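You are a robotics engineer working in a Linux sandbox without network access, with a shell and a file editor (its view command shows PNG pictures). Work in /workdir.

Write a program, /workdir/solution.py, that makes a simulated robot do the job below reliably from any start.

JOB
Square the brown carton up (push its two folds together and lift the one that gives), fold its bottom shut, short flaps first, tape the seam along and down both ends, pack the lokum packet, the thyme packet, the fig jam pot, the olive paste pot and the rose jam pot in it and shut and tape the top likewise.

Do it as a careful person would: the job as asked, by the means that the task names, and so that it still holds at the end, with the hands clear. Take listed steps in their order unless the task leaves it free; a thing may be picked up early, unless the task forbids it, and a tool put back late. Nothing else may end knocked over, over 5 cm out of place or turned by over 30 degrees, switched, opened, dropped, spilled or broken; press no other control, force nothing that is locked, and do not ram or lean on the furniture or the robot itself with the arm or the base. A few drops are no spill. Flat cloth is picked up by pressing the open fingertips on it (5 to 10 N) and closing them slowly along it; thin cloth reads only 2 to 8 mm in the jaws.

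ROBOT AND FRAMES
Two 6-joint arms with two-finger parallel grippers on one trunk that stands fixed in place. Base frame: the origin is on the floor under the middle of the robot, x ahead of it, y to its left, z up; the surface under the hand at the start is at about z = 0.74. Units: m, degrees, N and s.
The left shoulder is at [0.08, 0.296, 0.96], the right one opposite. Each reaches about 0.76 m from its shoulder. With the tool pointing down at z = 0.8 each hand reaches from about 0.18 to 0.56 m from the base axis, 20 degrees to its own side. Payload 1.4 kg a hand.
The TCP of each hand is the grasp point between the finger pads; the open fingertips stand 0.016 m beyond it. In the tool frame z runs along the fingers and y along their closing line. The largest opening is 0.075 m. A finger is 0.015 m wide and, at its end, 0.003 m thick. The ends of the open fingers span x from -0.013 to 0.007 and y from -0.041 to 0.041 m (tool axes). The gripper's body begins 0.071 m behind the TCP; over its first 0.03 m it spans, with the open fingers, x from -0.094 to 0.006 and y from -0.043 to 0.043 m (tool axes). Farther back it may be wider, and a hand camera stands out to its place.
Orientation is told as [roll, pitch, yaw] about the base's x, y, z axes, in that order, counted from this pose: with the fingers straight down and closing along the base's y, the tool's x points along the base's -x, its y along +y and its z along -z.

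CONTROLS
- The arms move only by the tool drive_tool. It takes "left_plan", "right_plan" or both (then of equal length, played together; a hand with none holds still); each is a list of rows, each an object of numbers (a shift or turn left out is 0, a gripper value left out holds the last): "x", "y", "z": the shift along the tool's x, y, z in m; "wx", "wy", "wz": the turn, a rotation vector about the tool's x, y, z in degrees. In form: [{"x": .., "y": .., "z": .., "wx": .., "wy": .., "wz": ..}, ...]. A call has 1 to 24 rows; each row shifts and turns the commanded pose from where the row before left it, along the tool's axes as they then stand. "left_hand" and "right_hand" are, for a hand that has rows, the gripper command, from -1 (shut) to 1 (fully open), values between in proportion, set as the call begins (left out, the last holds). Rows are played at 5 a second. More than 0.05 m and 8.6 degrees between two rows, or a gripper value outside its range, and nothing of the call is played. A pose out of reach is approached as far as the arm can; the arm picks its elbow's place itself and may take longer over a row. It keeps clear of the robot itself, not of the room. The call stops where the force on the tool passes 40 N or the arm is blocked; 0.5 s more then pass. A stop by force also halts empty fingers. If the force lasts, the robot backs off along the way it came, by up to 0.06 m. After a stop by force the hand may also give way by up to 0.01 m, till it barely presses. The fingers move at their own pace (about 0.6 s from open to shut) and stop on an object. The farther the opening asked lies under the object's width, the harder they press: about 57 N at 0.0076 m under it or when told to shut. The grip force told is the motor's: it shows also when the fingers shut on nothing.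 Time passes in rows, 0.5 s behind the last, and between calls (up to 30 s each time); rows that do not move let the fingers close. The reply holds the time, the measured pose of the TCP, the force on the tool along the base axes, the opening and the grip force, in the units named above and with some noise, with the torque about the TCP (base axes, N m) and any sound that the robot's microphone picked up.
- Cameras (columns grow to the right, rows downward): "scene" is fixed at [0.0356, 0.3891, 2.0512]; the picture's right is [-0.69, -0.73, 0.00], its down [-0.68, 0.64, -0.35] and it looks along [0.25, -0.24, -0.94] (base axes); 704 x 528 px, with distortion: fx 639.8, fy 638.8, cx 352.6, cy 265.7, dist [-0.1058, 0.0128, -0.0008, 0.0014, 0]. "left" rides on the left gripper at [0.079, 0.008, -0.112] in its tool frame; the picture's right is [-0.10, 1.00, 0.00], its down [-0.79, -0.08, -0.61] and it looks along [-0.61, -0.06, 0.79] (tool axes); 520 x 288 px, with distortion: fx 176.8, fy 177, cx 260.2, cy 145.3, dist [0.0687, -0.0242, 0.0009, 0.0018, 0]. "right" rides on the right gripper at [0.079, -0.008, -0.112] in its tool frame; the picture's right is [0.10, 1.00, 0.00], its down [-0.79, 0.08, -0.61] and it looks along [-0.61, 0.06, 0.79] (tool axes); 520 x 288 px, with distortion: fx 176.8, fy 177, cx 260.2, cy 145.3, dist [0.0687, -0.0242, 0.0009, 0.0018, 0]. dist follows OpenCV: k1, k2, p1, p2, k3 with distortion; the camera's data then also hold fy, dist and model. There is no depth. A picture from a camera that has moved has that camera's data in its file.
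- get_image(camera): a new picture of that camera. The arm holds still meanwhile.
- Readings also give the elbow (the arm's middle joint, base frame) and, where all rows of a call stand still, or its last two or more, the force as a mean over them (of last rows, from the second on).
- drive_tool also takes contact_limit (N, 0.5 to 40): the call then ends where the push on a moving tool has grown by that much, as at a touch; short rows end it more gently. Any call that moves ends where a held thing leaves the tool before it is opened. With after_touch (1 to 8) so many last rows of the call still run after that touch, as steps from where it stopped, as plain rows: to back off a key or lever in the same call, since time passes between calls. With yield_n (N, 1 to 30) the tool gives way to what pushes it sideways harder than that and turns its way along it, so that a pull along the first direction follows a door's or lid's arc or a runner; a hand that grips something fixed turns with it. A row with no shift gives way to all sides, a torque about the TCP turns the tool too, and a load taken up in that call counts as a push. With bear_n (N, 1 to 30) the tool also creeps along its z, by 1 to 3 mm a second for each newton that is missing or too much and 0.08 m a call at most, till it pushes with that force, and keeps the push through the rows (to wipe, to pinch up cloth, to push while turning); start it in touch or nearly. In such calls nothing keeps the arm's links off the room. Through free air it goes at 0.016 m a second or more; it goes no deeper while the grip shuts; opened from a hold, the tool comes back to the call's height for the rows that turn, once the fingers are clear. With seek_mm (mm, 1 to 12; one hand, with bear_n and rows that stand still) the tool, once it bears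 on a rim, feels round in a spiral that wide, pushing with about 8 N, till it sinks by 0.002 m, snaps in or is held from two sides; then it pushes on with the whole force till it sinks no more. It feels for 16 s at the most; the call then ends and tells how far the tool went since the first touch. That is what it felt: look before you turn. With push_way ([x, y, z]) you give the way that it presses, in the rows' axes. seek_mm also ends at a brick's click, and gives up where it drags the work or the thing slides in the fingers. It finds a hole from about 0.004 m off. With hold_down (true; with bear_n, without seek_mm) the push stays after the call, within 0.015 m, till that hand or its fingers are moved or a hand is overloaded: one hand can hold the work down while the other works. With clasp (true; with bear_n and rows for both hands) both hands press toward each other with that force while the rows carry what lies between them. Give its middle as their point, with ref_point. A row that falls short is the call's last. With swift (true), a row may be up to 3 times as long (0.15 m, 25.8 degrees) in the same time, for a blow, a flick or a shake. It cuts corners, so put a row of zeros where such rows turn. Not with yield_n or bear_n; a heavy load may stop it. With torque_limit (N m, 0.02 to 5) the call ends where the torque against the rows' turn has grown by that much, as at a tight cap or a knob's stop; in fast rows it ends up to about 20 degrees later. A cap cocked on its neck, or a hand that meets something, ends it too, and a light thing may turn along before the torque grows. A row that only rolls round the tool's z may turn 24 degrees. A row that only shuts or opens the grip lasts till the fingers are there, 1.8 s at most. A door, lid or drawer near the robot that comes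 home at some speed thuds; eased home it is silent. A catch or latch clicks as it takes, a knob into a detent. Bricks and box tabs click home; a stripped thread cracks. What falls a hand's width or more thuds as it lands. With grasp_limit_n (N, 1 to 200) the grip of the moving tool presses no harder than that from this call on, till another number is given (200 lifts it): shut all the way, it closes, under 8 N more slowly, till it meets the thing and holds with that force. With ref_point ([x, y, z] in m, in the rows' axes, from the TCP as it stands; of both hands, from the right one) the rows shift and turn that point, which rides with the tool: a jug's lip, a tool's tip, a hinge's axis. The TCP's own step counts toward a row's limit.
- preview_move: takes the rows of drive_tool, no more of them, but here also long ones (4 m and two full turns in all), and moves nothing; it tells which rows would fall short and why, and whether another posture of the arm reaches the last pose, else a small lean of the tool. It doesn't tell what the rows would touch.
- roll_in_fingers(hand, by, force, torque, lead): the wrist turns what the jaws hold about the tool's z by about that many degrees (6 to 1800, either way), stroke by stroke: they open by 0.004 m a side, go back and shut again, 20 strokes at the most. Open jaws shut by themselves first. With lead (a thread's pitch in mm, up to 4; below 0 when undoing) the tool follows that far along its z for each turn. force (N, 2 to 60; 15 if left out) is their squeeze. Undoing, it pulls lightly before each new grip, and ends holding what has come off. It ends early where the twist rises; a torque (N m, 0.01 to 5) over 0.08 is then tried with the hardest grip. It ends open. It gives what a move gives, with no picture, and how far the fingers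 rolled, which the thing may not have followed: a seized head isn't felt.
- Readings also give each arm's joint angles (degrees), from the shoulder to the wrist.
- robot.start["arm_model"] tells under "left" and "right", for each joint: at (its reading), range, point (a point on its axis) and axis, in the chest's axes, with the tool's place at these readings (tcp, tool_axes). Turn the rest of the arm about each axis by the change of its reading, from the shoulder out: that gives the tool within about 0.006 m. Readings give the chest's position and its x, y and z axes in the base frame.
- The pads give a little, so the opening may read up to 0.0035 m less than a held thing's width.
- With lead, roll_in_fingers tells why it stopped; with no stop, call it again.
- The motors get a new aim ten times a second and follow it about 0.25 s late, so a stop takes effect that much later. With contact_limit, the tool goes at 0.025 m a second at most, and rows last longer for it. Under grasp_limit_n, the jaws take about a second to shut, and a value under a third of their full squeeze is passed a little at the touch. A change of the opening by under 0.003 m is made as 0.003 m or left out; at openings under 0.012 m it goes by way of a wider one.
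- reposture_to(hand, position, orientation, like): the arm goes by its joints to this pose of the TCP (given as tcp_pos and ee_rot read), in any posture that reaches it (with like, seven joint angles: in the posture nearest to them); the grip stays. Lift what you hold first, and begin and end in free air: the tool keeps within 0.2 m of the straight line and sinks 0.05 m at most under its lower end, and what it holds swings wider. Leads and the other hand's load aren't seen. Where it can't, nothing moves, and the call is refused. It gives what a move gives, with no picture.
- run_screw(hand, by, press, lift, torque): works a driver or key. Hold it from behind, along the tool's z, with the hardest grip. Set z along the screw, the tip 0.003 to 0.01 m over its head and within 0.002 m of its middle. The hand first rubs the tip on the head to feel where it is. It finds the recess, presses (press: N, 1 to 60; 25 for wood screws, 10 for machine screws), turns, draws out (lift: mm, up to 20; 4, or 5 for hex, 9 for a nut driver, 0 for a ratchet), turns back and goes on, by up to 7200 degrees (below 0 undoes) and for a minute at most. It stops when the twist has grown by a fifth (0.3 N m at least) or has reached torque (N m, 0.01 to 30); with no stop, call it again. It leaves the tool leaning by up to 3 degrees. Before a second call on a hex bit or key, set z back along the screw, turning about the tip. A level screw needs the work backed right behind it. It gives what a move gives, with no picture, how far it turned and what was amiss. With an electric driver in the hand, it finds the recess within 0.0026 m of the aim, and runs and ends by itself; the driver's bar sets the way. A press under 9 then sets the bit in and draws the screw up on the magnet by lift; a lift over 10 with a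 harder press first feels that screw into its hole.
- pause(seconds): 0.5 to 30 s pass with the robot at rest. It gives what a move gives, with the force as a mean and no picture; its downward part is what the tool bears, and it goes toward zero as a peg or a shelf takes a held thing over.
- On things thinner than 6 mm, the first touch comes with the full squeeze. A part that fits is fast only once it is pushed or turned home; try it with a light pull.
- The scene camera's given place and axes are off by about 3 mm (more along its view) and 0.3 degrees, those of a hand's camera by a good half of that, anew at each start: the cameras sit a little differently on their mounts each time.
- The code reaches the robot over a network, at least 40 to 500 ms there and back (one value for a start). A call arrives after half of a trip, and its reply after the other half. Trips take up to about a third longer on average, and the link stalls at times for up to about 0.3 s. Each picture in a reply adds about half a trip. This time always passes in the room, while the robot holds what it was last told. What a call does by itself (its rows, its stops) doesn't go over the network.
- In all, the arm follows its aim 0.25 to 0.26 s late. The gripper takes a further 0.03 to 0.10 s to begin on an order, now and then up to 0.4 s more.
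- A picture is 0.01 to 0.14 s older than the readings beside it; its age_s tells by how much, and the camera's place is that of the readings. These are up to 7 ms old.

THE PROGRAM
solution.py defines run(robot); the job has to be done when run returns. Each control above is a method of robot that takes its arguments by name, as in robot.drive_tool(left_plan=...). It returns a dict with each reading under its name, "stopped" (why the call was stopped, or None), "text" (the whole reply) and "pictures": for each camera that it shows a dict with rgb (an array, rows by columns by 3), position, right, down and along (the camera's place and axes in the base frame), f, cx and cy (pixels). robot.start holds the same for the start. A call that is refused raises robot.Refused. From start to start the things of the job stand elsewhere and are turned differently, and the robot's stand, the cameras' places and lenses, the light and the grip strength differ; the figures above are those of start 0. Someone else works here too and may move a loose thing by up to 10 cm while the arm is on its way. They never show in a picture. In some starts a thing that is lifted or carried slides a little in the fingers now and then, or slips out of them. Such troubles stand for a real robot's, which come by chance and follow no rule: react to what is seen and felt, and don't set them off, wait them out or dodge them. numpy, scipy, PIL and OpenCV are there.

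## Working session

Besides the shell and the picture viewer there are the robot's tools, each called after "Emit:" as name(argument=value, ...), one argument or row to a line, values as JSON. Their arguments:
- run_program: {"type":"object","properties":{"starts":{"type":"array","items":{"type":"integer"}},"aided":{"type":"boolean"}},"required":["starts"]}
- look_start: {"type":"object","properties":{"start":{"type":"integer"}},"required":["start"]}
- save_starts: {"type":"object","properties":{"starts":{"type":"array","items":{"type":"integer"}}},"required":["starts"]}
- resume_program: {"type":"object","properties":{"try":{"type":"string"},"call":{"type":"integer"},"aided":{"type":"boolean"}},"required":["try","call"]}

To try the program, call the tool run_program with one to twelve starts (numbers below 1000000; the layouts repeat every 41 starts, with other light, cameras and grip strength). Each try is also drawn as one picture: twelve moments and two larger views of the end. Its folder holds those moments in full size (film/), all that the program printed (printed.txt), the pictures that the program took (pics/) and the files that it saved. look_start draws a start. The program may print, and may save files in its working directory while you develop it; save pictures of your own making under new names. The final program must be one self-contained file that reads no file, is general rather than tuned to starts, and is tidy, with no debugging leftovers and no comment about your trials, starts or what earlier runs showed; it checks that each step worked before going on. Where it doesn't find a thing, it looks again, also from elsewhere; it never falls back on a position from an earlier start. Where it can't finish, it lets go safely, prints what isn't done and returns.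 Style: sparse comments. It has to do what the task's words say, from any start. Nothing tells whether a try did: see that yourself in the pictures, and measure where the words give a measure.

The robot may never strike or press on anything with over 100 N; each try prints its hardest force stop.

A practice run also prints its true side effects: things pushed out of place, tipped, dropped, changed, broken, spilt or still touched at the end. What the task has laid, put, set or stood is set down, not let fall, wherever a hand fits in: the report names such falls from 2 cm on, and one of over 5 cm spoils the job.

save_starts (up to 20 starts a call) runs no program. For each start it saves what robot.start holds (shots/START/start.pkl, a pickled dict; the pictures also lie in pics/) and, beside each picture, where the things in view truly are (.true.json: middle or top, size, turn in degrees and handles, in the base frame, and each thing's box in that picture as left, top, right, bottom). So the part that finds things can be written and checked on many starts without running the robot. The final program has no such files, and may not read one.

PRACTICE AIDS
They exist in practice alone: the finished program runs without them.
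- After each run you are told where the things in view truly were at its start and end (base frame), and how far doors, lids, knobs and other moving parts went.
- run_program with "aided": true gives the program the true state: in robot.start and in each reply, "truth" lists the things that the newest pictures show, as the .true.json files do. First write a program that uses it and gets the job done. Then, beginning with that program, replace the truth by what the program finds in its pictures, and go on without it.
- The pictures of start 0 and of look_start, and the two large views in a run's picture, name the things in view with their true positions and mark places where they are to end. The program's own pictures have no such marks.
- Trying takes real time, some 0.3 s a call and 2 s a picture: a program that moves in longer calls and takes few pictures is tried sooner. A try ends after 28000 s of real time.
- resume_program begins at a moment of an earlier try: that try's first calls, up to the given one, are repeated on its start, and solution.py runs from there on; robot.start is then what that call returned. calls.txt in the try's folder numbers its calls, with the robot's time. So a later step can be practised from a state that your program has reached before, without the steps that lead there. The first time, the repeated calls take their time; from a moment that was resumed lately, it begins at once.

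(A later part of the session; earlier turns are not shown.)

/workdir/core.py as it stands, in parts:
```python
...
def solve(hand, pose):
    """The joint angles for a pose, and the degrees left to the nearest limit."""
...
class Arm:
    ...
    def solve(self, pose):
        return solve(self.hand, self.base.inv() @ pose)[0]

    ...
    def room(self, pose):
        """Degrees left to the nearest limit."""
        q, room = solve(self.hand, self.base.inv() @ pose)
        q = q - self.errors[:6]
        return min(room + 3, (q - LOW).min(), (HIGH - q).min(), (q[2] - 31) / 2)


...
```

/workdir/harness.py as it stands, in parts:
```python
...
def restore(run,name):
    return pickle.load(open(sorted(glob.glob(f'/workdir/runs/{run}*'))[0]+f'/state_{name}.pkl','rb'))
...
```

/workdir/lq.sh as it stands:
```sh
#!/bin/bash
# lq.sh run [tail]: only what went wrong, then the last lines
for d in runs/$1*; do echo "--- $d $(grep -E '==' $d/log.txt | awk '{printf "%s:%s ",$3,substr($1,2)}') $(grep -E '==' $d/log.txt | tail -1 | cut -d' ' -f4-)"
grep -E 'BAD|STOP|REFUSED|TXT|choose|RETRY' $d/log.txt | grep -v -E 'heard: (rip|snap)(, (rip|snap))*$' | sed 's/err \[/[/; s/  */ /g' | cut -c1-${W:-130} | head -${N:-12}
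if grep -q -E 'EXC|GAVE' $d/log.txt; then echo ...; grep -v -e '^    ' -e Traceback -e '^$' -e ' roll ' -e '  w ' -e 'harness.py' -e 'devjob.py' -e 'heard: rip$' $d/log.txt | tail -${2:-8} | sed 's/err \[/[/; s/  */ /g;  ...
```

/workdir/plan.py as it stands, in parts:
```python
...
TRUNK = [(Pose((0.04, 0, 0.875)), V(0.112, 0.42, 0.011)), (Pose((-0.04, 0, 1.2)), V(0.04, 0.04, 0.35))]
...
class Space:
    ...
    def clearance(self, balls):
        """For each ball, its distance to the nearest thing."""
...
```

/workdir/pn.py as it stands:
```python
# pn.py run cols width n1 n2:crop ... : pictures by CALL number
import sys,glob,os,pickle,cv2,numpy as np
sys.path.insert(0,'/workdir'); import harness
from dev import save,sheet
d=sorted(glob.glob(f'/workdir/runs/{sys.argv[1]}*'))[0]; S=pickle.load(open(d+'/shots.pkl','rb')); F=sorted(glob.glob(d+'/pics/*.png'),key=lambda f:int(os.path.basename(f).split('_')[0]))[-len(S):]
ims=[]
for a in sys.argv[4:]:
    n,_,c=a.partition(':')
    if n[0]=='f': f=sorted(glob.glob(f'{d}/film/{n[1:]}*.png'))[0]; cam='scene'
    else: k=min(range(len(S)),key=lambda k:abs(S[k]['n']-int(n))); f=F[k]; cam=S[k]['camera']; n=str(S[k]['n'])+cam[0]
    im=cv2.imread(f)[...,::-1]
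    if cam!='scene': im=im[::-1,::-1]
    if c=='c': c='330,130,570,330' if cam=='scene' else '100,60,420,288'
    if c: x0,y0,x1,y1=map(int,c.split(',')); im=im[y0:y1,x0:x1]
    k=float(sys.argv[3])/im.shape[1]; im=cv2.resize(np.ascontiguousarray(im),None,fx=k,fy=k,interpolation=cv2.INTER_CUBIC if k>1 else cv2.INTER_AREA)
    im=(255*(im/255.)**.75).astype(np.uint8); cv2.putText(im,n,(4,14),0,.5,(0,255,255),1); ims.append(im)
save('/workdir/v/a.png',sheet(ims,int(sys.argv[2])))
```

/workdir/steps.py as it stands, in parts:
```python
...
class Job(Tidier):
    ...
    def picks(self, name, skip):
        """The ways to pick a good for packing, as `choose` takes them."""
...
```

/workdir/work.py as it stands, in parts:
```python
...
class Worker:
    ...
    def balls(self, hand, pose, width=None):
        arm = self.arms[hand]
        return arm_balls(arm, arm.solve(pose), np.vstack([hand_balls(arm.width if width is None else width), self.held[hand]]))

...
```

Emit:
run_program(
  starts=[32,37,38,39,55,76,100,101],
  aided=true,
)

```text
start 32: the program ran to its end; ended at 1509 s after 898 calls; force stops 0; side effects: none; picture: runs/084_start32/film.png
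truly, at the start (base frame, m): brown carton middle [0.513, -0.304, 0.742], turned -124.0 degrees; lokum packet middle [0.663, 0.159, 0.759], turned 159.0 degrees; brown carton inside top [0.476, -0.279, 0.813], turned -124.0 degrees; thyme packet middle [0.551, 0.201, 0.761], turned 159.0 degrees; fig jam pot middle [0.664, 0.075, 0.765], turned 159.0 degrees; olive paste pot middle [0.589, 0.103, 0.765], turned 159.0 degrees; rose jam pot middle [0.514, 0.131, 0.765], turned 159.0 degrees; brown carton left bottom flap middle [0.461, -0.233, 0.748], turned to 0.0 degrees (shut 90.0, open 0.0); brown carton front bottom flap middle [0.441, -0.256, 0.742], turned to 0.0 degrees (shut 90.0, open 0.0); brown carton back bottom flap middle [0.363, -0.372, 0.751], turned to 0.0 degrees (shut 90.0, open 0.0); brown carton left wall middle [0.529, -0.279, 0.748], turned to 2.0 degrees (shut 90.0, open 0.0); brown carton right bottom flap middle [0.349, -0.399, 0.744], turned to -0.0 degrees (shut 90.0, open 0.0); brown carton back wall middle [0.434, -0.42, 0.751], turned to 178.0 degrees (shut 90.0, open 0.0); brown carton right wall middle [0.417, -0.445, 0.744], turned to 2.0 degrees (shut 90.0, open 0.0); brown carton left top flap middle [0.598, -0.326, 0.748], turned to 0.0 degrees (shut 90.0, open 0.0); brown carton front top flap middle [0.584, -0.353, 0.742], turned to 0.0 degrees (shut 90.0, open 0.0)
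truly, at the end (base frame, m): brown carton middle [0.365, -0.133, 0.792], turned 136.0 degrees
truly, parts that move: brown carton left bottom flap turns from 90 (shut) to 0 (open) degrees: 0 at the start, 0 to 142.8 on the way, 89.7 at the end; brown carton front bottom flap turns from 90 (shut) to 0 (open) degrees: 0 at the start, -3.1 to 90.2 on the way, 90 at the end; brown carton back bottom flap turns from 90 (shut) to 0 (open) degrees: 0 at the start, -3 to 90.6 on the way, 90 at the end; brown carton left wall turns from 90 (shut) to 0 (open) degrees: 2 at the start, 2 to 113.7 on the way, 87.2 at the end; brown carton right bottom flap turns from 90 (shut) to 0 (open) degrees: -0 at the start, -1 to 136.3 on the way, 89.7 at the end; brown carton back wall turns from 90 (shut) to 0 (open) degrees: 178 at the start, 66.3 to 178 on the way, 92.8 at the end; brown carton right wall turns from 90 (shut) to 0 (open) degrees: 2 at the start, 2 to 113.7 on the way, 87.2 at the end; brown carton left top flap turns from 90 (shut) to 0 (open) degrees: 0 at the start, -64.7 to 121.6 on the way, 90 at the end

start 37: the program ran to its end; ended at 1339 s after 784 calls; force stops 0; side effects: none; picture: runs/084_start37/film.png
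truly, at the start (base frame, m): brown carton middle [0.408, -0.027, 0.742], turned -110.0 degrees; lokum packet middle [0.59, 0.403, 0.759], turned 170.0 degrees; brown carton inside top [0.366, -0.012, 0.813], turned -110.0 degrees; thyme packet middle [0.471, 0.424, 0.761], turned 170.0 degrees; fig jam pot middle [0.606, 0.321, 0.765], turned 170.0 degrees; olive paste pot middle [0.527, 0.335, 0.765], turned 170.0 degrees; rose jam pot middle [0.448, 0.348, 0.765], turned 170.0 degrees; brown carton front bottom flap middle [0.327, 0.003, 0.742], turned to 0.0 degrees (shut 90.0, open 0.0); brown carton left bottom flap middle [0.341, 0.03, 0.748], turned to 0.0 degrees (shut 90.0, open 0.0); brown carton back bottom flap middle [0.279, -0.128, 0.751], turned to 0.0 degrees (shut 90.0, open 0.0); brown carton left wall middle [0.419, 0.001, 0.748], turned to 2.0 degrees (shut 90.0, open 0.0); brown carton back wall middle [0.36, -0.158, 0.751], turned to 178.0 degrees (shut 90.0, open 0.0); brown carton left top flap middle [0.496, -0.027, 0.748], turned to 0.0 degrees (shut 90.0, open 0.0); brown carton front top flap middle [0.489, -0.057, 0.742], turned to 0.0 degrees (shut 90.0, open 0.0); brown carton back top flap middle [0.441, -0.188, 0.751], turned to 0.0 degrees (shut 90.0, open 0.0); cream gift tray middle [0.519, 0.375, 0.746], turned 170.0 degrees
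truly, at the end (base frame, m): brown carton middle [0.367, -0.133, 0.792], turned 135.0 degrees; red tape gun middle [0.461, -0.438, 0.769], turned 13.0 degrees; cream gift tray middle [0.519, 0.375, 0.746], turned 170.0 degrees
truly, parts that move: brown carton front bottom flap turns from 90 (shut) to 0 (open) degrees: 0 at the start, -3.5 to 90.3 on the way, 90 at the end; brown carton left bottom flap turns from 90 (shut) to 0 (open) degrees: 0 at the start, 0 to 145 on the way, 89.7 at the end; brown carton back bottom flap turns from 90 (shut) to 0 (open) degrees: 0 at the start, -2.7 to 90.7 on the way, 90 at the end; brown carton left wall turns from 90 (shut) to 0 (open) degrees: 2 at the start, 2 to 116.2 on the way, 87.2 at the end; brown carton back wall turns from 90 (shut) to 0 (open) degrees: 178 at the start, 63.8 to 178 on the way, 92.8 at the end; brown carton left top flap turns from 90 (shut) to 0 (open) degrees: 0 at the start, -67 to 123 on the way, 90 at the end; brown carton front top flap turns from 90 (shut) to 0 (open) degrees: 0 at the start, -2.9 to 90.3 on the way, 90.2 at the end; brown carton back top flap turns from 90 (shut) to 0 (open) degrees: 0 at the start, -2.1 to 90.7 on the way, 90.3 at the end

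start 38: the program ran to its end; ended at 1381 s after 653 calls; force stops 0; side effects: none; picture: runs/084_start38/film.png
truly, at the start (base frame, m): brown carton middle [0.336, -0.141, 0.742], turned -79.0 degrees; lokum packet middle [0.295, 0.153, 0.759], turned 34.0 degrees; brown carton inside top [0.292, -0.149, 0.813], turned -79.0 degrees; thyme packet middle [0.394, 0.22, 0.761], turned 34.0 degrees; fig jam pot middle [0.226, 0.201, 0.765], turned 34.0 degrees; olive paste pot middle [0.293, 0.246, 0.765], turned 34.0 degrees; rose jam pot middle [0.359, 0.29, 0.765], turned 34.0 degrees; brown carton left bottom flap middle [0.25, -0.126, 0.748], turned to 0.0 degrees (shut 90.0, open 0.0); cream gift tray middle [0.326, 0.222, 0.746], turned 34.0 degrees; brown carton left wall middle [0.331, -0.111, 0.748], turned to 2.0 degrees (shut 90.0, open 0.0); brown carton front bottom flap middle [0.251, -0.156, 0.742], turned to 0.0 degrees (shut 90.0, open 0.0); brown carton left top flap middle [0.412, -0.096, 0.748], turned to 0.0 degrees (shut 90.0, open 0.0); brown carton front top flap middle [0.421, -0.125, 0.742], turned to 0.0 degrees (shut 90.0, open 0.0); brown carton back bottom flap middle [0.277, -0.294, 0.751], turned to 0.0 degrees (shut 90.0, open 0.0); brown carton back wall middle [0.362, -0.278, 0.751], turned to 178.0 degrees (shut 90.0, open 0.0); brown carton right bottom flap middle [0.286, -0.323, 0.744], turned to -0.0 degrees (shut 90.0, open 0.0)
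truly, at the end (base frame, m): brown carton middle [0.316, -0.095, 0.792], turned 132.0 degrees; lokum packet middle [0.284, 0.153, 0.759], turned 22.0 degrees; thyme packet middle [0.352, 0.021, 0.764], turned -48.0 degrees; fig jam pot middle [0.227, 0.214, 0.765], turned 22.0 degrees; olive paste pot middle [0.302, 0.244, 0.765], turned 22.0 degrees; rose jam pot middle [0.376, 0.274, 0.765], turned 22.0 degrees; cream gift tray middle [0.329, 0.214, 0.746], turned 22.0 degrees; brown carton right top flap middle [0.283, 0.046, 0.868], turned to -37.3 degrees (shut 90.0, open 0.0); brown carton right wall middle [0.299, 0.031, 0.792], turned to 87.2 degrees (shut 90.0, open 0.0); brown carton back wall middle [0.418, 0.006, 0.792], turned to 92.8 degrees (shut 90.0, open 0.0); brown carton back top flap middle [0.418, 0.005, 0.879], turned to 1.3 degrees (shut 90.0, open 0.0); brown carton front bottom flap middle [0.343, -0.071, 0.742], turned to 90.2 degrees (shut 90.0, open 0.0); brown carton front top flap middle [0.316, -0.096, 0.879], turned to -1.0 degrees (shut 90.0, open 0.0); brown carton left bottom flap middle [0.411, -0.095, 0.746], turned to 89.9 degrees (shut 90.0, open 0.0); brown carton left wall middle [0.436, -0.12, 0.792], turned to 87.2 degrees (shut 90.0, open 0.0); brown carton left top flap middle [0.452, -0.137, 0.866], turned to -40.5 degrees (shut 90.0, open 0.0)
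truly, parts that move: brown carton left bottom flap turns from 90 (shut) to 0 (open) degrees: 0 at the start, -0.1 to 148.5 on the way, 89.9 at the end; brown carton left wall turns from 90 (shut) to 0 (open) degrees: 2 at the start, 2 to 113.8 on the way, 87.2 at the end; brown carton front bottom flap turns from 90 (shut) to 0 (open) degrees: 0 at the start, -3.1 to 90.3 on the way, 90.2 at the end; brown carton left top flap turns from 90 (shut) to 0 (open) degrees: 0 at the start, -71.4 to 0 on the way, -40.5 at the end; brown carton front top flap turns from 90 (shut) to 0 (open) degrees: 0 at the start, -1.4 to 3.2 on the way, -1 at the end; brown carton back bottom flap turns from 90 (shut) to 0 (open) degrees: 0 at the start, -3.1 to 90.7 on the way, 90.2 at the end; brown carton back wall turns from 90 (shut) to 0 (open) degrees: 178 at the start, 66.2 to 178 on the way, 92.8 at the end; brown carton right bottom flap turns from 90 (shut) to 0 (open) degrees: -0 at the start, -0.6 to 137.9 on the way, 89.9 at the end
EXC Trouble(Trouble('the lokum packet is not to be taken'))

start 39: the program ran to its end; ended at 1503 s after 806 calls; force stops 0; side effects: none; picture: runs/084_start39/film.png
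truly, at the start (base frame, m): brown carton middle [0.401, -0.186, 0.742], turned -61.0 degrees; lokum packet middle [0.431, 0.213, 0.759], turned 6.0 degrees; brown carton inside top [0.362, -0.208, 0.813], turned -61.0 degrees; thyme packet middle [0.55, 0.226, 0.761], turned 6.0 degrees; fig jam pot middle [0.393, 0.288, 0.765], turned 6.0 degrees; olive paste pot middle [0.472, 0.296, 0.765], turned 6.0 degrees; rose jam pot middle [0.552, 0.305, 0.765], turned 6.0 degrees; brown carton left bottom flap middle [0.314, -0.199, 0.748], turned to 0.0 degrees (shut 90.0, open 0.0); brown carton left wall middle [0.387, -0.16, 0.748], turned to 2.0 degrees (shut 90.0, open 0.0); brown carton front bottom flap middle [0.326, -0.228, 0.742], turned to 0.0 degrees (shut 90.0, open 0.0); brown carton left top flap middle [0.459, -0.12, 0.748], turned to 0.0 degrees (shut 90.0, open 0.0); brown carton front top flap middle [0.477, -0.145, 0.742], turned to 0.0 degrees (shut 90.0, open 0.0); brown carton back bottom flap middle [0.393, -0.35, 0.751], turned to 0.0 degrees (shut 90.0, open 0.0); brown carton back wall middle [0.469, -0.309, 0.751], turned to 178.0 degrees (shut 90.0, open 0.0); cream gift tray middle [0.491, 0.26, 0.746], turned 6.0 degrees; brown carton back top flap middle [0.544, -0.267, 0.751], turned to 0.0 degrees (shut 90.0, open 0.0)
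truly, at the end (base frame, m): brown carton middle [0.372, -0.137, 0.792], turned 136.0 degrees; red tape gun middle [0.493, -0.534, 0.769], turned -1.0 degrees
truly, parts that move: brown carton left bottom flap turns from 90 (shut) to 0 (open) degrees: 0 at the start, -0.2 to 149.4 on the way, 89.7 at the end; brown carton left wall turns from 90 (shut) to 0 (open) degrees: 2 at the start, 2 to 114.9 on the way, 87.2 at the end; brown carton front bottom flap turns from 90 (shut) to 0 (open) degrees: 0 at the start, -3.5 to 90.3 on the way, 90 at the end; brown carton left top flap turns from 90 (shut) to 0 (open) degrees: 0 at the start, -65.7 to 122.8 on the way, 90 at the end; brown carton front top flap turns from 90 (shut) to 0 (open) degrees: 0 at the start, -3 to 90.3 on the way, 90.3 at the end; brown carton back bottom flap turns from 90 (shut) to 0 (open) degrees: 0 at the start, -2.9 to 90.7 on the way, 90 at the end; brown carton back wall turns from 90 (shut) to 0 (open) degrees: 178 at the start, 65.1 to 178 on the way, 92.8 at the end; brown carton back top flap turns from 90 (shut) to 0 (open) degrees: 0 at the start, -3.5 to 90.6 on the way, 90.3 at the end

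start 55: the program ran to its end; ended at 1895 s after 1022 calls; force stops 0; side effects: none; picture: runs/084_start55/film.png
truly, at the start (base frame, m): brown carton middle [0.526, -0.293, 0.742], turned -82.0 degrees; lokum packet middle [0.568, -0.061, 0.759], turned 88.0 degrees; brown carton inside top [0.482, -0.299, 0.813], turned -82.0 degrees; thyme packet middle [0.571, 0.059, 0.761], turned 88.0 degrees; fig jam pot middle [0.489, -0.089, 0.765], turned 88.0 degrees; olive paste pot middle [0.491, -0.009, 0.765], turned 88.0 degrees; rose jam pot middle [0.494, 0.071, 0.765], turned 88.0 degrees; brown carton left bottom flap middle [0.44, -0.274, 0.748], turned to 0.0 degrees (shut 90.0, open 0.0); brown carton front bottom flap middle [0.44, -0.305, 0.742], turned to 0.0 degrees (shut 90.0, open 0.0); brown carton left wall middle [0.522, -0.263, 0.748], turned to 2.0 degrees (shut 90.0, open 0.0); brown carton back bottom flap middle [0.46, -0.443, 0.751], turned to 0.0 degrees (shut 90.0, open 0.0); brown carton left top flap middle [0.604, -0.252, 0.748], turned to 0.0 degrees (shut 90.0, open 0.0); brown carton back wall middle [0.545, -0.431, 0.751], turned to 178.0 degrees (shut 90.0, open 0.0); brown carton front top flap middle [0.612, -0.281, 0.742], turned to 0.0 degrees (shut 90.0, open 0.0); cream gift tray middle [0.53, 0.005, 0.746], turned 88.0 degrees; brown carton back top flap middle [0.631, -0.419, 0.751], turned to 0.0 degrees (shut 90.0, open 0.0)
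truly, at the end (base frame, m): brown carton middle [0.376, -0.283, 0.792], turned 141.0 degrees; brown carton front top flap middle [0.398, -0.255, 0.843], turned to 90.3 degrees (shut 90.0, open 0.0); brown carton left top flap middle [0.469, -0.268, 0.839], turned to 90.0 degrees (shut 90.0, open 0.0); brown carton right top flap middle [0.368, -0.182, 0.839], turned to 90.0 degrees (shut 90.0, open 0.0); brown carton left wall middle [0.497, -0.289, 0.792], turned to 87.2 degrees (shut 90.0, open 0.0); brown carton back top flap middle [0.438, -0.195, 0.843], turned to 90.3 degrees (shut 90.0, open 0.0); brown carton right wall middle [0.339, -0.161, 0.792], turned to 87.2 degrees (shut 90.0, open 0.0)
truly, parts that move: brown carton left bottom flap turns from 90 (shut) to 0 (open) degrees: 0 at the start, 0 to 144.6 on the way, 89.7 at the end; brown carton front bottom flap turns from 90 (shut) to 0 (open) degrees: 0 at the start, -3.1 to 90.3 on the way, 90 at the end; brown carton left wall turns from 90 (shut) to 0 (open) degrees: 2 at the start, 2 to 115.2 on the way, 87.2 at the end; brown carton back bottom flap turns from 90 (shut) to 0 (open) degrees: 0 at the start, -3.3 to 90.7 on the way, 90 at the end; brown carton left top flap turns from 90 (shut) to 0 (open) degrees: 0 at the start, -69.1 to 121.8 on the way, 90 at the end; brown carton back wall turns from 90 (shut) to 0 (open) degrees: 178 at the start, 64.8 to 178 on the way, 92.8 at the end; brown carton front top flap turns from 90 (shut) to 0 (open) degrees: 0 at the start, -2.9 to 90.3 on the way, 90.3 at the end; brown carton back top flap turns from 90 (shut) to 0 (open) degrees: 0 at the start, -5 to 90.4 on the way, 90.3 at the end

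start 76: the program ran to its end; ended at 1508 s after 964 calls; force stops 0; side effects: none; picture: runs/084_start76/film.png
truly, at the start (base frame, m): brown carton middle [0.466, -0.225, 0.742], turned -108.0 degrees; lokum packet middle [0.431, 0.178, 0.759], turned -56.0 degrees; brown carton inside top [0.424, -0.212, 0.813], turned -108.0 degrees; thyme packet middle [0.498, 0.079, 0.761], turned -56.0 degrees; fig jam pot middle [0.478, 0.247, 0.765], turned -56.0 degrees; olive paste pot middle [0.523, 0.181, 0.765], turned -56.0 degrees; rose jam pot middle [0.568, 0.115, 0.765], turned -56.0 degrees; brown carton left bottom flap middle [0.397, -0.172, 0.748], turned to 0.0 degrees (shut 90.0, open 0.0); brown carton front bottom flap middle [0.384, -0.199, 0.742], turned to 0.0 degrees (shut 90.0, open 0.0); brown carton left wall middle [0.476, -0.197, 0.748], turned to 2.0 degrees (shut 90.0, open 0.0); brown carton back bottom flap middle [0.342, -0.333, 0.751], turned to 0.0 degrees (shut 90.0, open 0.0); brown carton back wall middle [0.424, -0.359, 0.751], turned to 178.0 degrees (shut 90.0, open 0.0); brown carton left top flap middle [0.554, -0.222, 0.748], turned to 0.0 degrees (shut 90.0, open 0.0); brown carton front top flap middle [0.549, -0.251, 0.742], turned to 0.0 degrees (shut 90.0, open 0.0); brown carton back top flap middle [0.507, -0.385, 0.751], turned to 0.0 degrees (shut 90.0, open 0.0); cream gift tray middle [0.5, 0.147, 0.746], turned -56.0 degrees
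truly, at the end (base frame, m): brown carton middle [0.364, -0.13, 0.792], turned 136.0 degrees; red tape gun middle [0.566, -0.565, 0.769], turned 5.0 degrees
truly, parts that move: brown carton left bottom flap turns from 90 (shut) to 0 (open) degrees: 0 at the start, 0 to 145.1 on the way, 89.7 at the end; brown carton front bottom flap turns from 90 (shut) to 0 (open) degrees: 0 at the start, -2.5 to 90.3 on the way, 90 at the end; brown carton left wall turns from 90 (shut) to 0 (open) degrees: 2 at the start, 2 to 114 on the way, 87.2 at the end; brown carton back bottom flap turns from 90 (shut) to 0 (open) degrees: 0 at the start, -3.2 to 90.5 on the way, 90 at the end; brown carton back wall turns from 90 (shut) to 0 (open) degrees: 178 at the start, 66 to 178 on the way, 92.8 at the end; brown carton left top flap turns from 90 (shut) to 0 (open) degrees: 0 at the start, -71.4 to 125 on the way, 90 at the end; brown carton front top flap turns from 90 (shut) to 0 (open) degrees: 0 at the start, -2.9 to 90.3 on the way, 90.3 at the end; brown carton back top flap turns from 90 (shut) to 0 (open) degrees: 0 at the start, -3.8 to 90.6 on the way, 90.3 at the end

start 100: the program ran to its end; ended at 1493 s after 805 calls; force stops 0; side effects: none; picture: runs/084_start100/film.png
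truly, at the start (base frame, m): brown carton middle [0.361, -0.134, 0.742], turned -94.0 degrees; lokum packet middle [0.456, 0.275, 0.759], turned -98.0 degrees; brown carton inside top [0.316, -0.131, 0.813], turned -94.0 degrees; thyme packet middle [0.439, 0.156, 0.761], turned -98.0 degrees; fig jam pot middle [0.538, 0.293, 0.765], turned -98.0 degrees; olive paste pot middle [0.526, 0.214, 0.765], turned -98.0 degrees; rose jam pot middle [0.514, 0.135, 0.765], turned -98.0 degrees; brown carton left bottom flap middle [0.28, -0.098, 0.748], turned to 0.0 degrees (shut 90.0, open 0.0); brown carton front bottom flap middle [0.274, -0.128, 0.742], turned to 0.0 degrees (shut 90.0, open 0.0); brown carton left wall middle [0.363, -0.104, 0.748], turned to 2.0 degrees (shut 90.0, open 0.0); brown carton back bottom flap middle [0.265, -0.268, 0.751], turned to 0.0 degrees (shut 90.0, open 0.0); brown carton back wall middle [0.351, -0.273, 0.751], turned to 178.0 degrees (shut 90.0, open 0.0); brown carton left top flap middle [0.445, -0.109, 0.748], turned to 0.0 degrees (shut 90.0, open 0.0); brown carton right bottom flap middle [0.267, -0.298, 0.744], turned to -0.0 degrees (shut 90.0, open 0.0); brown carton front top flap middle [0.447, -0.14, 0.742], turned to 0.0 degrees (shut 90.0, open 0.0); brown carton right wall middle [0.349, -0.304, 0.744], turned to 2.0 degrees (shut 90.0, open 0.0)
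truly, at the end (base frame, m): brown carton middle [0.359, -0.129, 0.792], turned 133.0 degrees; red tape gun middle [0.448, -0.563, 0.769], turned 0.0 degrees
truly, parts that move: brown carton left bottom flap turns from 90 (shut) to 0 (open) degrees: 0 at the start, 0 to 147.1 on the way, 89.7 at the end; brown carton front bottom flap turns from 90 (shut) to 0 (open) degrees: 0 at the start, -3.6 to 90.3 on the way, 90 at the end; brown carton left wall turns from 90 (shut) to 0 (open) degrees: 2 at the start, 2 to 115.5 on the way, 87.2 at the end; brown carton back bottom flap turns from 90 (shut) to 0 (open) degrees: 0 at the start, -2.6 to 90.6 on the way, 90 at the end; brown carton back wall turns from 90 (shut) to 0 (open) degrees: 178 at the start, 64.5 to 178 on the way, 92.8 at the end; brown carton left top flap turns from 90 (shut) to 0 (open) degrees: 0 at the start, -68.3 to 125.1 on the way, 90 at the end; brown carton right bottom flap turns from 90 (shut) to 0 (open) degrees: -0 at the start, -1.2 to 136.6 on the way, 89.7 at the end; brown carton front top flap turns from 90 (shut) to 0 (open) degrees: 0 at the start, -2.9 to 90.3 on the way, 90.3 at the end

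start 101: the program ran to its end; ended at 1693 s after 867 calls; force stops 0; side effects: none; picture: runs/084_start101/film.png
truly, at the start (base frame, m): brown carton middle [0.49, -0.277, 0.742], turned -79.0 degrees; lokum packet middle [0.482, 0.209, 0.759], turned -124.0 degrees; brown carton inside top [0.446, -0.285, 0.813], turned -79.0 degrees; thyme packet middle [0.414, 0.11, 0.761], turned -124.0 degrees; fig jam pot middle [0.563, 0.189, 0.765], turned -124.0 degrees; olive paste pot middle [0.518, 0.123, 0.765], turned -124.0 degrees; rose jam pot middle [0.473, 0.057, 0.765], turned -124.0 degrees; brown carton left bottom flap middle [0.403, -0.263, 0.748], turned to 0.0 degrees (shut 90.0, open 0.0); brown carton front bottom flap middle [0.405, -0.293, 0.742], turned to 0.0 degrees (shut 90.0, open 0.0); brown carton left wall middle [0.484, -0.247, 0.748], turned to 2.0 degrees (shut 90.0, open 0.0); brown carton left top flap middle [0.565, -0.232, 0.748], turned to 0.0 degrees (shut 90.0, open 0.0); brown carton back bottom flap middle [0.431, -0.43, 0.751], turned to 0.0 degrees (shut 90.0, open 0.0); brown carton front top flap middle [0.574, -0.26, 0.742], turned to 0.0 degrees (shut 90.0, open 0.0); brown carton back wall middle [0.516, -0.414, 0.751], turned to 178.0 degrees (shut 90.0, open 0.0); cream gift tray middle [0.478, 0.132, 0.746], turned -124.0 degrees
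truly, at the end (base frame, m): brown carton middle [0.365, -0.158, 0.792], turned 131.0 degrees; red tape gun middle [0.523, -0.664, 0.769], turned 17.0 degrees
truly, parts that move: brown carton left bottom flap turns from 90 (shut) to 0 (open) degrees: 0 at the start, -0.1 to 144.2 on the way, 89.7 at the end; brown carton front bottom flap turns from 90 (shut) to 0 (open) degrees: 0 at the start, -2.9 to 90.3 on the way, 90 at the end; brown carton left wall turns from 90 (shut) to 0 (open) degrees: 2 at the start, 2 to 114 on the way, 87.2 at the end; brown carton left top flap turns from 90 (shut) to 0 (open) degrees: 0 at the start, -71.7 to 127 on the way, 90 at the end; brown carton back bottom flap turns from 90 (shut) to 0 (open) degrees: 0 at the start, -3 to 90.6 on the way, 90 at the end; brown carton front top flap turns from 90 (shut) to 0 (open) degrees: 0 at the start, -2.7 to 90.2 on the way, 90.1 at the end; brown carton back wall turns from 90 (shut) to 0 (open) degrees: 178 at the start, 66 to 178 on the way, 92.8 at the end; brown carton right bottom flap turns from 90 (shut) to 0 (open) degrees: -0 at the start, -0 to 136.4 on the way, 89.7 at the end
```

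```bash
cd /workdir; N=14 W=190 ./lq.sh 084 3 | grep -v 'would meet the other arm.*snap' | cut -c1-190; grep -h pinch runs/084*/log.txt; sed -n '/== 6/,$p' runs/084_start38/log.txt | grep -v -e '^ ' -e '  w ' -e swp | cut -c1-150 | head -36
```

```text
--- runs/084_start100 0:60 1:84 2:145 3:204 4:277 5:385 6:432 7:571 8:600 9:678 10:763 11:805  t=1493 cpu=87 real=2286 rss=495
#111 TXT left hand out of reach, approached as far as the arm can: row 6 (row 6: the arm would meet the robot's body; short by 0.006 m and 1.0 degrees)
#296 loc tape (453 -561 30.0) err (12 10 0.0) BAD 
--- runs/084_start101 0:63 1:86 2:169 3:226 4:299 5:405 6:464 7:613 8:641 9:719 10:807 11:867  t=1692 cpu=94 real=2472 rss=500
--- runs/084_start32 0:63 1:82 2:200 3:257 4:329 5:440 6:505 7:657 8:687 9:768 10:851 11:898  t=1509 cpu=93 real=2265 rss=497
--- runs/084_start37 0:59 1:59 2:141 3:198 4:270 5:376 6:420 7:571 8:599 9:679 10:762 11:784  t=1339 cpu=80 real=2042 rss=504
--- runs/084_start38 0:61 1:80 2:161 3:219 4:293 5:400 6:473  t=1013 cpu=62 real=1426 rss=497
#61 loc rose (359 290 34.0) err (-66 -133 0.0) BAD 
#128 TXT left hand out of reach, approached as far as the arm can: row 6 (row 6: the arm would meet the robot's body; short by 0.007 m and 1.0 degrees)
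#131 TXT left hand out of reach, approached as far as the arm can: row 4 (row 4: the arm would meet the robot's body; short by 0.009 m and 1.0 degrees)
#372 TXT right hand out of reach, approached as far as the arm can: row 4 (row 4: the arm would meet the other arm; short by 0.005 m and 1.0 degrees) (42, 23, 11)
#373 TXT right hand out of reach, approached as far as the arm can: row 1 (row 1: the arm would meet the other arm; short by 0.012 m and 3.0 degrees) (20, 23, 11)
#539 TXT left hand out of reach, approached as far as the arm can: row 2 (row 2: the arm would meet the robot's body; short by 0.007 m and 0.0 degrees)
#540 TXT left hand out of reach, approached as far as the arm can: row 1 (row 1: the arm would meet the robot's body; short by 0.013 m and 2.0 degrees)
#541 TXT left hand out of reach, approached as far as the arm can: row 1 (row 1: the arm would meet the robot's body; short by 0.016 m and 2.0 degrees)
#542 TXT left hand out of reach, approached as far as the arm can: row 1 (row 1: the arm would meet the robot's body; short by 0.018 m and 3.0 degrees)
#543 TXT left hand out of reach, approached as far as the arm can: row 1 (row 1: the arm would meet the robot's body; short by 0.017 m and 3.0 degrees)
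#546 RETRY the lokum packet is not to be taken pack_good:668/take_good:67/take_good:158 s(367 -45 42.1) 93 -1,-40,1,-37 []
#547 TXT left hand out of reach, approached as far as the arm can: row 1 (row 1: the arm would meet the robot's body; short by 0.01 m and 2.0 degrees)
#574 TXT left hand out of reach, approached as far as the arm can: row 2 (row 2: the arm would meet the robot's body; short by 0.008 m and 0.0 degrees)
#575 TXT left hand out of reach, approached as far as the arm can: row 1 (row 1: the arm would meet the robot's body; short by 0.016 m and 1.0 degrees)
...
The above exception was the direct cause of the following exception:
 steps.py 761, in do
core.Trouble: the lokum packet is not to be taken
--- runs/084_start39 0:61 1:61 2:160 3:219 4:288 5:398 6:442 7:584 8:613 9:695 10:782 11:806  t=1503 cpu=85 real=2309 rss=503
--- runs/084_start55 0:59 1:81 2:217 3:273 4:346 5:452 6:513 7:665 8:694 9:773 10:926 11:1022  t=1895 cpu=103 real=2737 rss=497
#799 RETRY the tape gun has slid in the fingers tape:477/run_tape:386/check_hold:351 s(419 -77 46.9) 93 89,90,90,90 [('red tape gun', [577, -210, 1011], 68.0, 101)]
--- runs/084_start76 0:61 1:80 2:174 3:230 4:299 5:409 6:523 7:721 8:749 9:831 10:915 11:964  t=1508 cpu=100 real=2257 rss=501
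#363 STOP stopped in row 6 (left hand): the arm was blocked (hand on something outside); the commanded pose is now the measured one
#383 STOP stopped in row 1 (left hand): the arm was blocked (hand on something outside); the commanded pose is now the measured one
#390 TXT right hand out of reach, approached as far as the arm can: row 9 (row 9: the arm can't take that pose from this posture; short by 0.009 m and 2.0 degrees)
#396 TXT right hand out of reach, approached as far as the arm can: row 1 (row 1: the arm can't take that pose from this posture; short by 0.0 m and 3.0 degrees)
#631 STOP stopped in row 4 (left hand): the held thing left the tool; the commanded pose is now the measured one
#634 RETRY what the hand held has slipped out pack_good:668/take_good:67/take_good:159/lift:102/move:62/move:50/move:359 s(363 -47 41.4) 93 -1,-40,1,-37 [('fig jam pot', [488, 313, 765], -41
#890 TXT right hand out of reach, approached as far as the arm can: row 1 (row 1: the arm would meet the other arm; short by 0.009 m and 3.0 degrees) (22, 22, 11)
#473 == 6 t=1013 cpu=62 real=1426 rss=497
#479 see take_flap s(342 -74 64.2) 93 -1,0,1,1 err [-4, 1] [ 0. -0.]  
#479 opt take_flap [0, -30, -1]
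#491 see shift s(371 -49 42.0) 93 -1,0,1,1 err [-3, 1] [-0.  0.]  
#494 see splay s(371 -49 42.0) 93 -1,0,1,1 err [-3, 1] [-0.  0.]  
#498 see splay s(371 -49 42.0) 93 -1,0,1,1 err [-2, 0] [-0. -1.]  
#509 see splay s(367 -45 42.1) 93 -1,-40,1,-39 err [-3, 0] [ 0. -0.]  
#515 loc thyme (395 198 22.0) err (-1 -0 1.0)  
#515 opt pack_good [0, 5]
#525 see pack_good s(367 -45 42.1) 93 -1,-40,1,-39 err [-4, 0] [ 0. -0.]  
#529 note put thyme packet [33, 56, 30] 12 tip [28, 36, 36]
#532 note left thyme packet [36, 56, 24] 0 tip [0, -32, 217]
#536 loc lokum (284 153 22.0) err (-5 -4 -1.0)  
#536 opt pack_good [180, 0]
#539   TXT left hand out of reach, approached as far as the arm can: row 2 (row 2: the arm would meet the robot's body; short by 0.007 m and 0.0 degre
#540   TXT left hand out of reach, approached as far as the arm can: row 1 (row 1: the arm would meet the robot's body; short by 0.013 m and 2.0 degre
#541   TXT left hand out of reach, approached as far as the arm can: row 1 (row 1: the arm would meet the robot's body; short by 0.016 m and 2.0 degre
#542   TXT left hand out of reach, approached as far as the arm can: row 1 (row 1: the arm would meet the robot's body; short by 0.018 m and 3.0 degre
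#543   TXT left hand out of reach, approached as far as the arm can: row 1 (row 1: the arm would meet the robot's body; short by 0.017 m and 3.0 degre
#546 RETRY the lokum packet is not to be taken pack_good:668/take_good:67/take_good:158 s(367 -45 42.1) 93 -1,-40,1,-37 []
#547   TXT left hand out of reach, approached as far as the arm can: row 1 (row 1: the arm would meet the robot's body; short by 0.01 m and 2.0 degree
#557 over s(364 -44 41.8) 93 -1,-38,3,-38 true s(367 -45 42.1) 93 -1,-40,1,-37
#558 recovered
#567 lie lokum spot [-26, -23] (0, 0) (-3 -2 22.2) [0.94 0.86] true [284, 153, 759] tilt 0 yaw 22.0 
#571 loc lokum (284 153 22.0) err (-4 -2 0.0)  
#571 opt pack_good [180, 0]
#574   TXT left hand out of reach, approached as far as the arm can: row 2 (row 2: the arm would meet the robot's body; short by 0.008 m and 0.0 degre
#575   TXT left hand out of reach, approached as far as the arm can: row 1 (row 1: the arm would meet the robot's body; short by 0.016 m and 1.0 degre
#576   TXT left hand out of reach, approached as far as the arm can: row 1 (row 1: the arm would meet the robot's body; short by 0.02 m and 2.0 degree
#577   TXT left hand out of reach, approached as far as the arm can: row 1 (row 1: the arm would meet the robot's body; short by 0.023 m and 3.0 degre
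#578   TXT left hand out of reach, approached as far as the arm can: row 1 (row 1: the arm would meet the robot's body; short by 0.023 m and 3.0 degre
#581 RETRY the lokum packet is not to be taken pack_good:668/take_good:67/take_good:158 s(367 -45 42.2) 93 -1,-40,1,-37 []
#582   TXT left hand out of reach, approached as far as the arm can: row 1 (row 1: the arm would meet the robot's body; short by 0.011 m and 2.0 degre
#592 over s(364 -44 41.8) 93 -1,-38,2,-37 true s(367 -45 42.1) 93 -1,-40,1,-37
#593 recovered
#603 lie lokum spot [-26, -23] (0, 0) (-3 -1 22.2) [0.95 0.85] true [284, 153, 759] tilt 0 yaw 22.0 
```

```bash
cd /workdir; python pn.py 084_start38 2 520 60 61 535 536; sed -n 1,22p plan.py; sed -n '/^class Space/,$p' plan.py; cat > t/g3.py <<'E'
import sys; sys.path.insert(0,'/workdir')
from dry import *
os.chdir('/tmp/dry'); job=restore('084_start38','6')[0]; job.places['lokum packet']=V(.279,.149,21)
sp=Space(TRUNK)
for o in ((180,0),(0,0),(0,10)):
  for p in job.picks('lokum packet',GOODS)['aims'](o):
    B=job.balls('left',p,.07); c=sp.clearance(B); print(o,mm(c.min()),c.argmin(),mm(B[c.argmin()]),round(job.left.room(p)),job.left.solve(p).round())
E
python t/g3.py
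```

```text
from carton import *

# ---------------------------------------------------------------- keeping clear

TRUNK = [(Pose((0.04, 0, 0.875)), V(0.112, 0.42, 0.011)), (Pose((-0.04, 0, 1.2)), V(0.04, 0.04, 0.35))]
TOP = (Pose((0.7, 0, TABLE - 0.5)), V(0.56, 1, 0.5))
FINGER = np.array([[-0.003, 0.002, 0.009, 0.008], [-0.008, 0.004, -0.008, 0.014], [-0.014, 0.007, -0.028, 0.02],
                   [-0.008, 0.014, -0.058, 0.018], [-0.04, 0.013, -0.052, 0.02], [-0.072, 0.013, -0.064, 0.02]])
PALM = np.array([[-0.015, 0.025, -0.085, 0.022], [-0.015, -0.025, -0.085, 0.022], [-0.072, 0.025, -0.085, 0.022],
                 [-0.072, -0.025, -0.085, 0.022], [-0.044, 0, -0.115, 0.036], [-0.044, 0, -0.1664, 0.04],
                 [0.085, 0, -0.118, 0.022], [0.035, 0, -0.115, 0.018]])
LINKS = np.array([[1 - t, t, 0, 0] for t in (0.33, 0.67, 1)] + [[0, 1 - t, t, 0] for t in (0.2, 0.4, 0.6, 0.8, 1)]
                 + [[0, 0, 0.5, 0.5]])
FINGERTIPS = [0, 1, 6, 7]


def hand_balls(width):
    finger = FINGER + V(0, width / 2, 0, 0)
    return np.vstack([finger, finger * V(1, -1, 1, 1), PALM])


def placed(pose, balls):
class Space:
    def __init__(self, boxes, balls=None):
        self.p = np.array([pose.p for pose, _ in boxes])
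        self.R = np.array([pose.R for pose, _ in boxes])
        self.half = np.array([half for _, half in boxes])
        self.balls = balls

    def clearance(self, balls):
        """For each ball, its distance to the nearest thing."""
        over = np.abs(np.einsum('nbi,bij->nbj', balls[:, None, :3] - self.p, self.R)) - self.half
        gap = (np.linalg.norm(np.maximum(over, 0), axis=2) + np.minimum(over.max(2), 0)).min(1)
        if self.balls is not None:
            apart = np.linalg.norm(balls[:, None, :3] - self.balls[:, :3], axis=2) - self.balls[:, 3]
            gap = np.minimum(gap, apart.min(1))
        return gap - balls[:, 3]


def find_way(arm, start, goal, space, balls, margin=0.02):
    """Joint angles to pass through between two postures."""
    def gaps(q):
        body = arm_balls(arm, q, balls)
        shoulder = np.linalg.norm(body[:len(balls), :3] - arm.foot, axis=1) - balls[:, 3] - 0.06
        return np.append(space.clearance(body), shoulder.min())

    def span(a, b):
        return np.linalg.norm((a - b) * weight)

    def clear(q):
        need = margin
        for end, gap in zip((start, goal), ends):
            need = np.minimum(need, gap - 0.003 + 0.001 * span(q, end))
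        return (gaps(q) >= need).all()

    def free(a, b):
        steps = np.linspace(a, b, int(span(a, b) / 2.5) + 2)
        return all(clear(q) for q in np.vstack([steps[2::4], steps[::4], steps[1::2]]))

    weight, ends = V(1, 1, 0.8, 0.5, 0.5, 0.3), [gaps(start), gaps(goal)]
    if free(start, goal):
        return [goal]
    rng = np.random.default_rng(0)
    low, high = LOW + 6 + V(0, 0, 34, 0, 0, 0), HIGH - 6
    trees = [[[start]], [[goal]]]
    for attempt in range(1500):
        mine, other = trees[attempt % 2], trees[1 - attempt % 2]
        aim = np.clip(start + rng.random() * (goal - start) + rng.normal(0, 10 + attempt / 30, 6) / weight, low, high)
        base = min(mine, key=lambda way: span(way[-1], aim))
        q = base[-1] + (aim - base[-1]) * min(1, 25 / span(base[-1], aim))
        if not clear(q) or not free(base[-1], q):
            continue
        mine.append(base + [q])
        meet = min(other, key=lambda way: span(way[-1], q))
        if free(q, meet[-1]):
            way = mine[-1] + meet[::-1]
            way = way[::-1] if attempt % 2 else way
            short = []
            while len(way) > 1:
                way = way[next(k for k in range(len(way) - 1, 0, -1) if k == 1 or free(way[0], way[k])):]
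                short.append(way[0])
            return short
    raise Trouble(f'the {arm.hand} arm finds no free way')
(180, 0) 9 11 [181, 163, 892, 20] 7 [  48.    3.  138.   40.   90. -111.]
(180, 0) 16 15 [189, 141, 853, 22] 7 [  48.   15.  143.   23.   90. -111.]
(180, 0) 9 11 [181, 163, 892, 20] 7 [  48.    3.  138.   40.   90. -111.]
(0, 0) 64 18 [214, 124, 946, 22] 46 [ 26.  16. 123.  42.  90.  47.]
(0, 0) 40 18 [214, 124, 886, 22] 47 [ 26.  25. 128.  28.  90.  47.]
(0, 0) 64 18 [214, 124, 946, 22] 46 [ 26.  16. 123.  42.  90.  47.]
(0, 10) 31 18 [185, 113, 928, 22] 44 [ 33.   9. 131.  35.  98.  53.]
(0, 10) 21 18 [195, 117, 869, 22] 40 [ 31.  20. 135.  20.  98.  52.]
(0, 10) 39 18 [195, 117, 929, 22] 45 [ 31.  10. 129.  35.  98.  52.]
```

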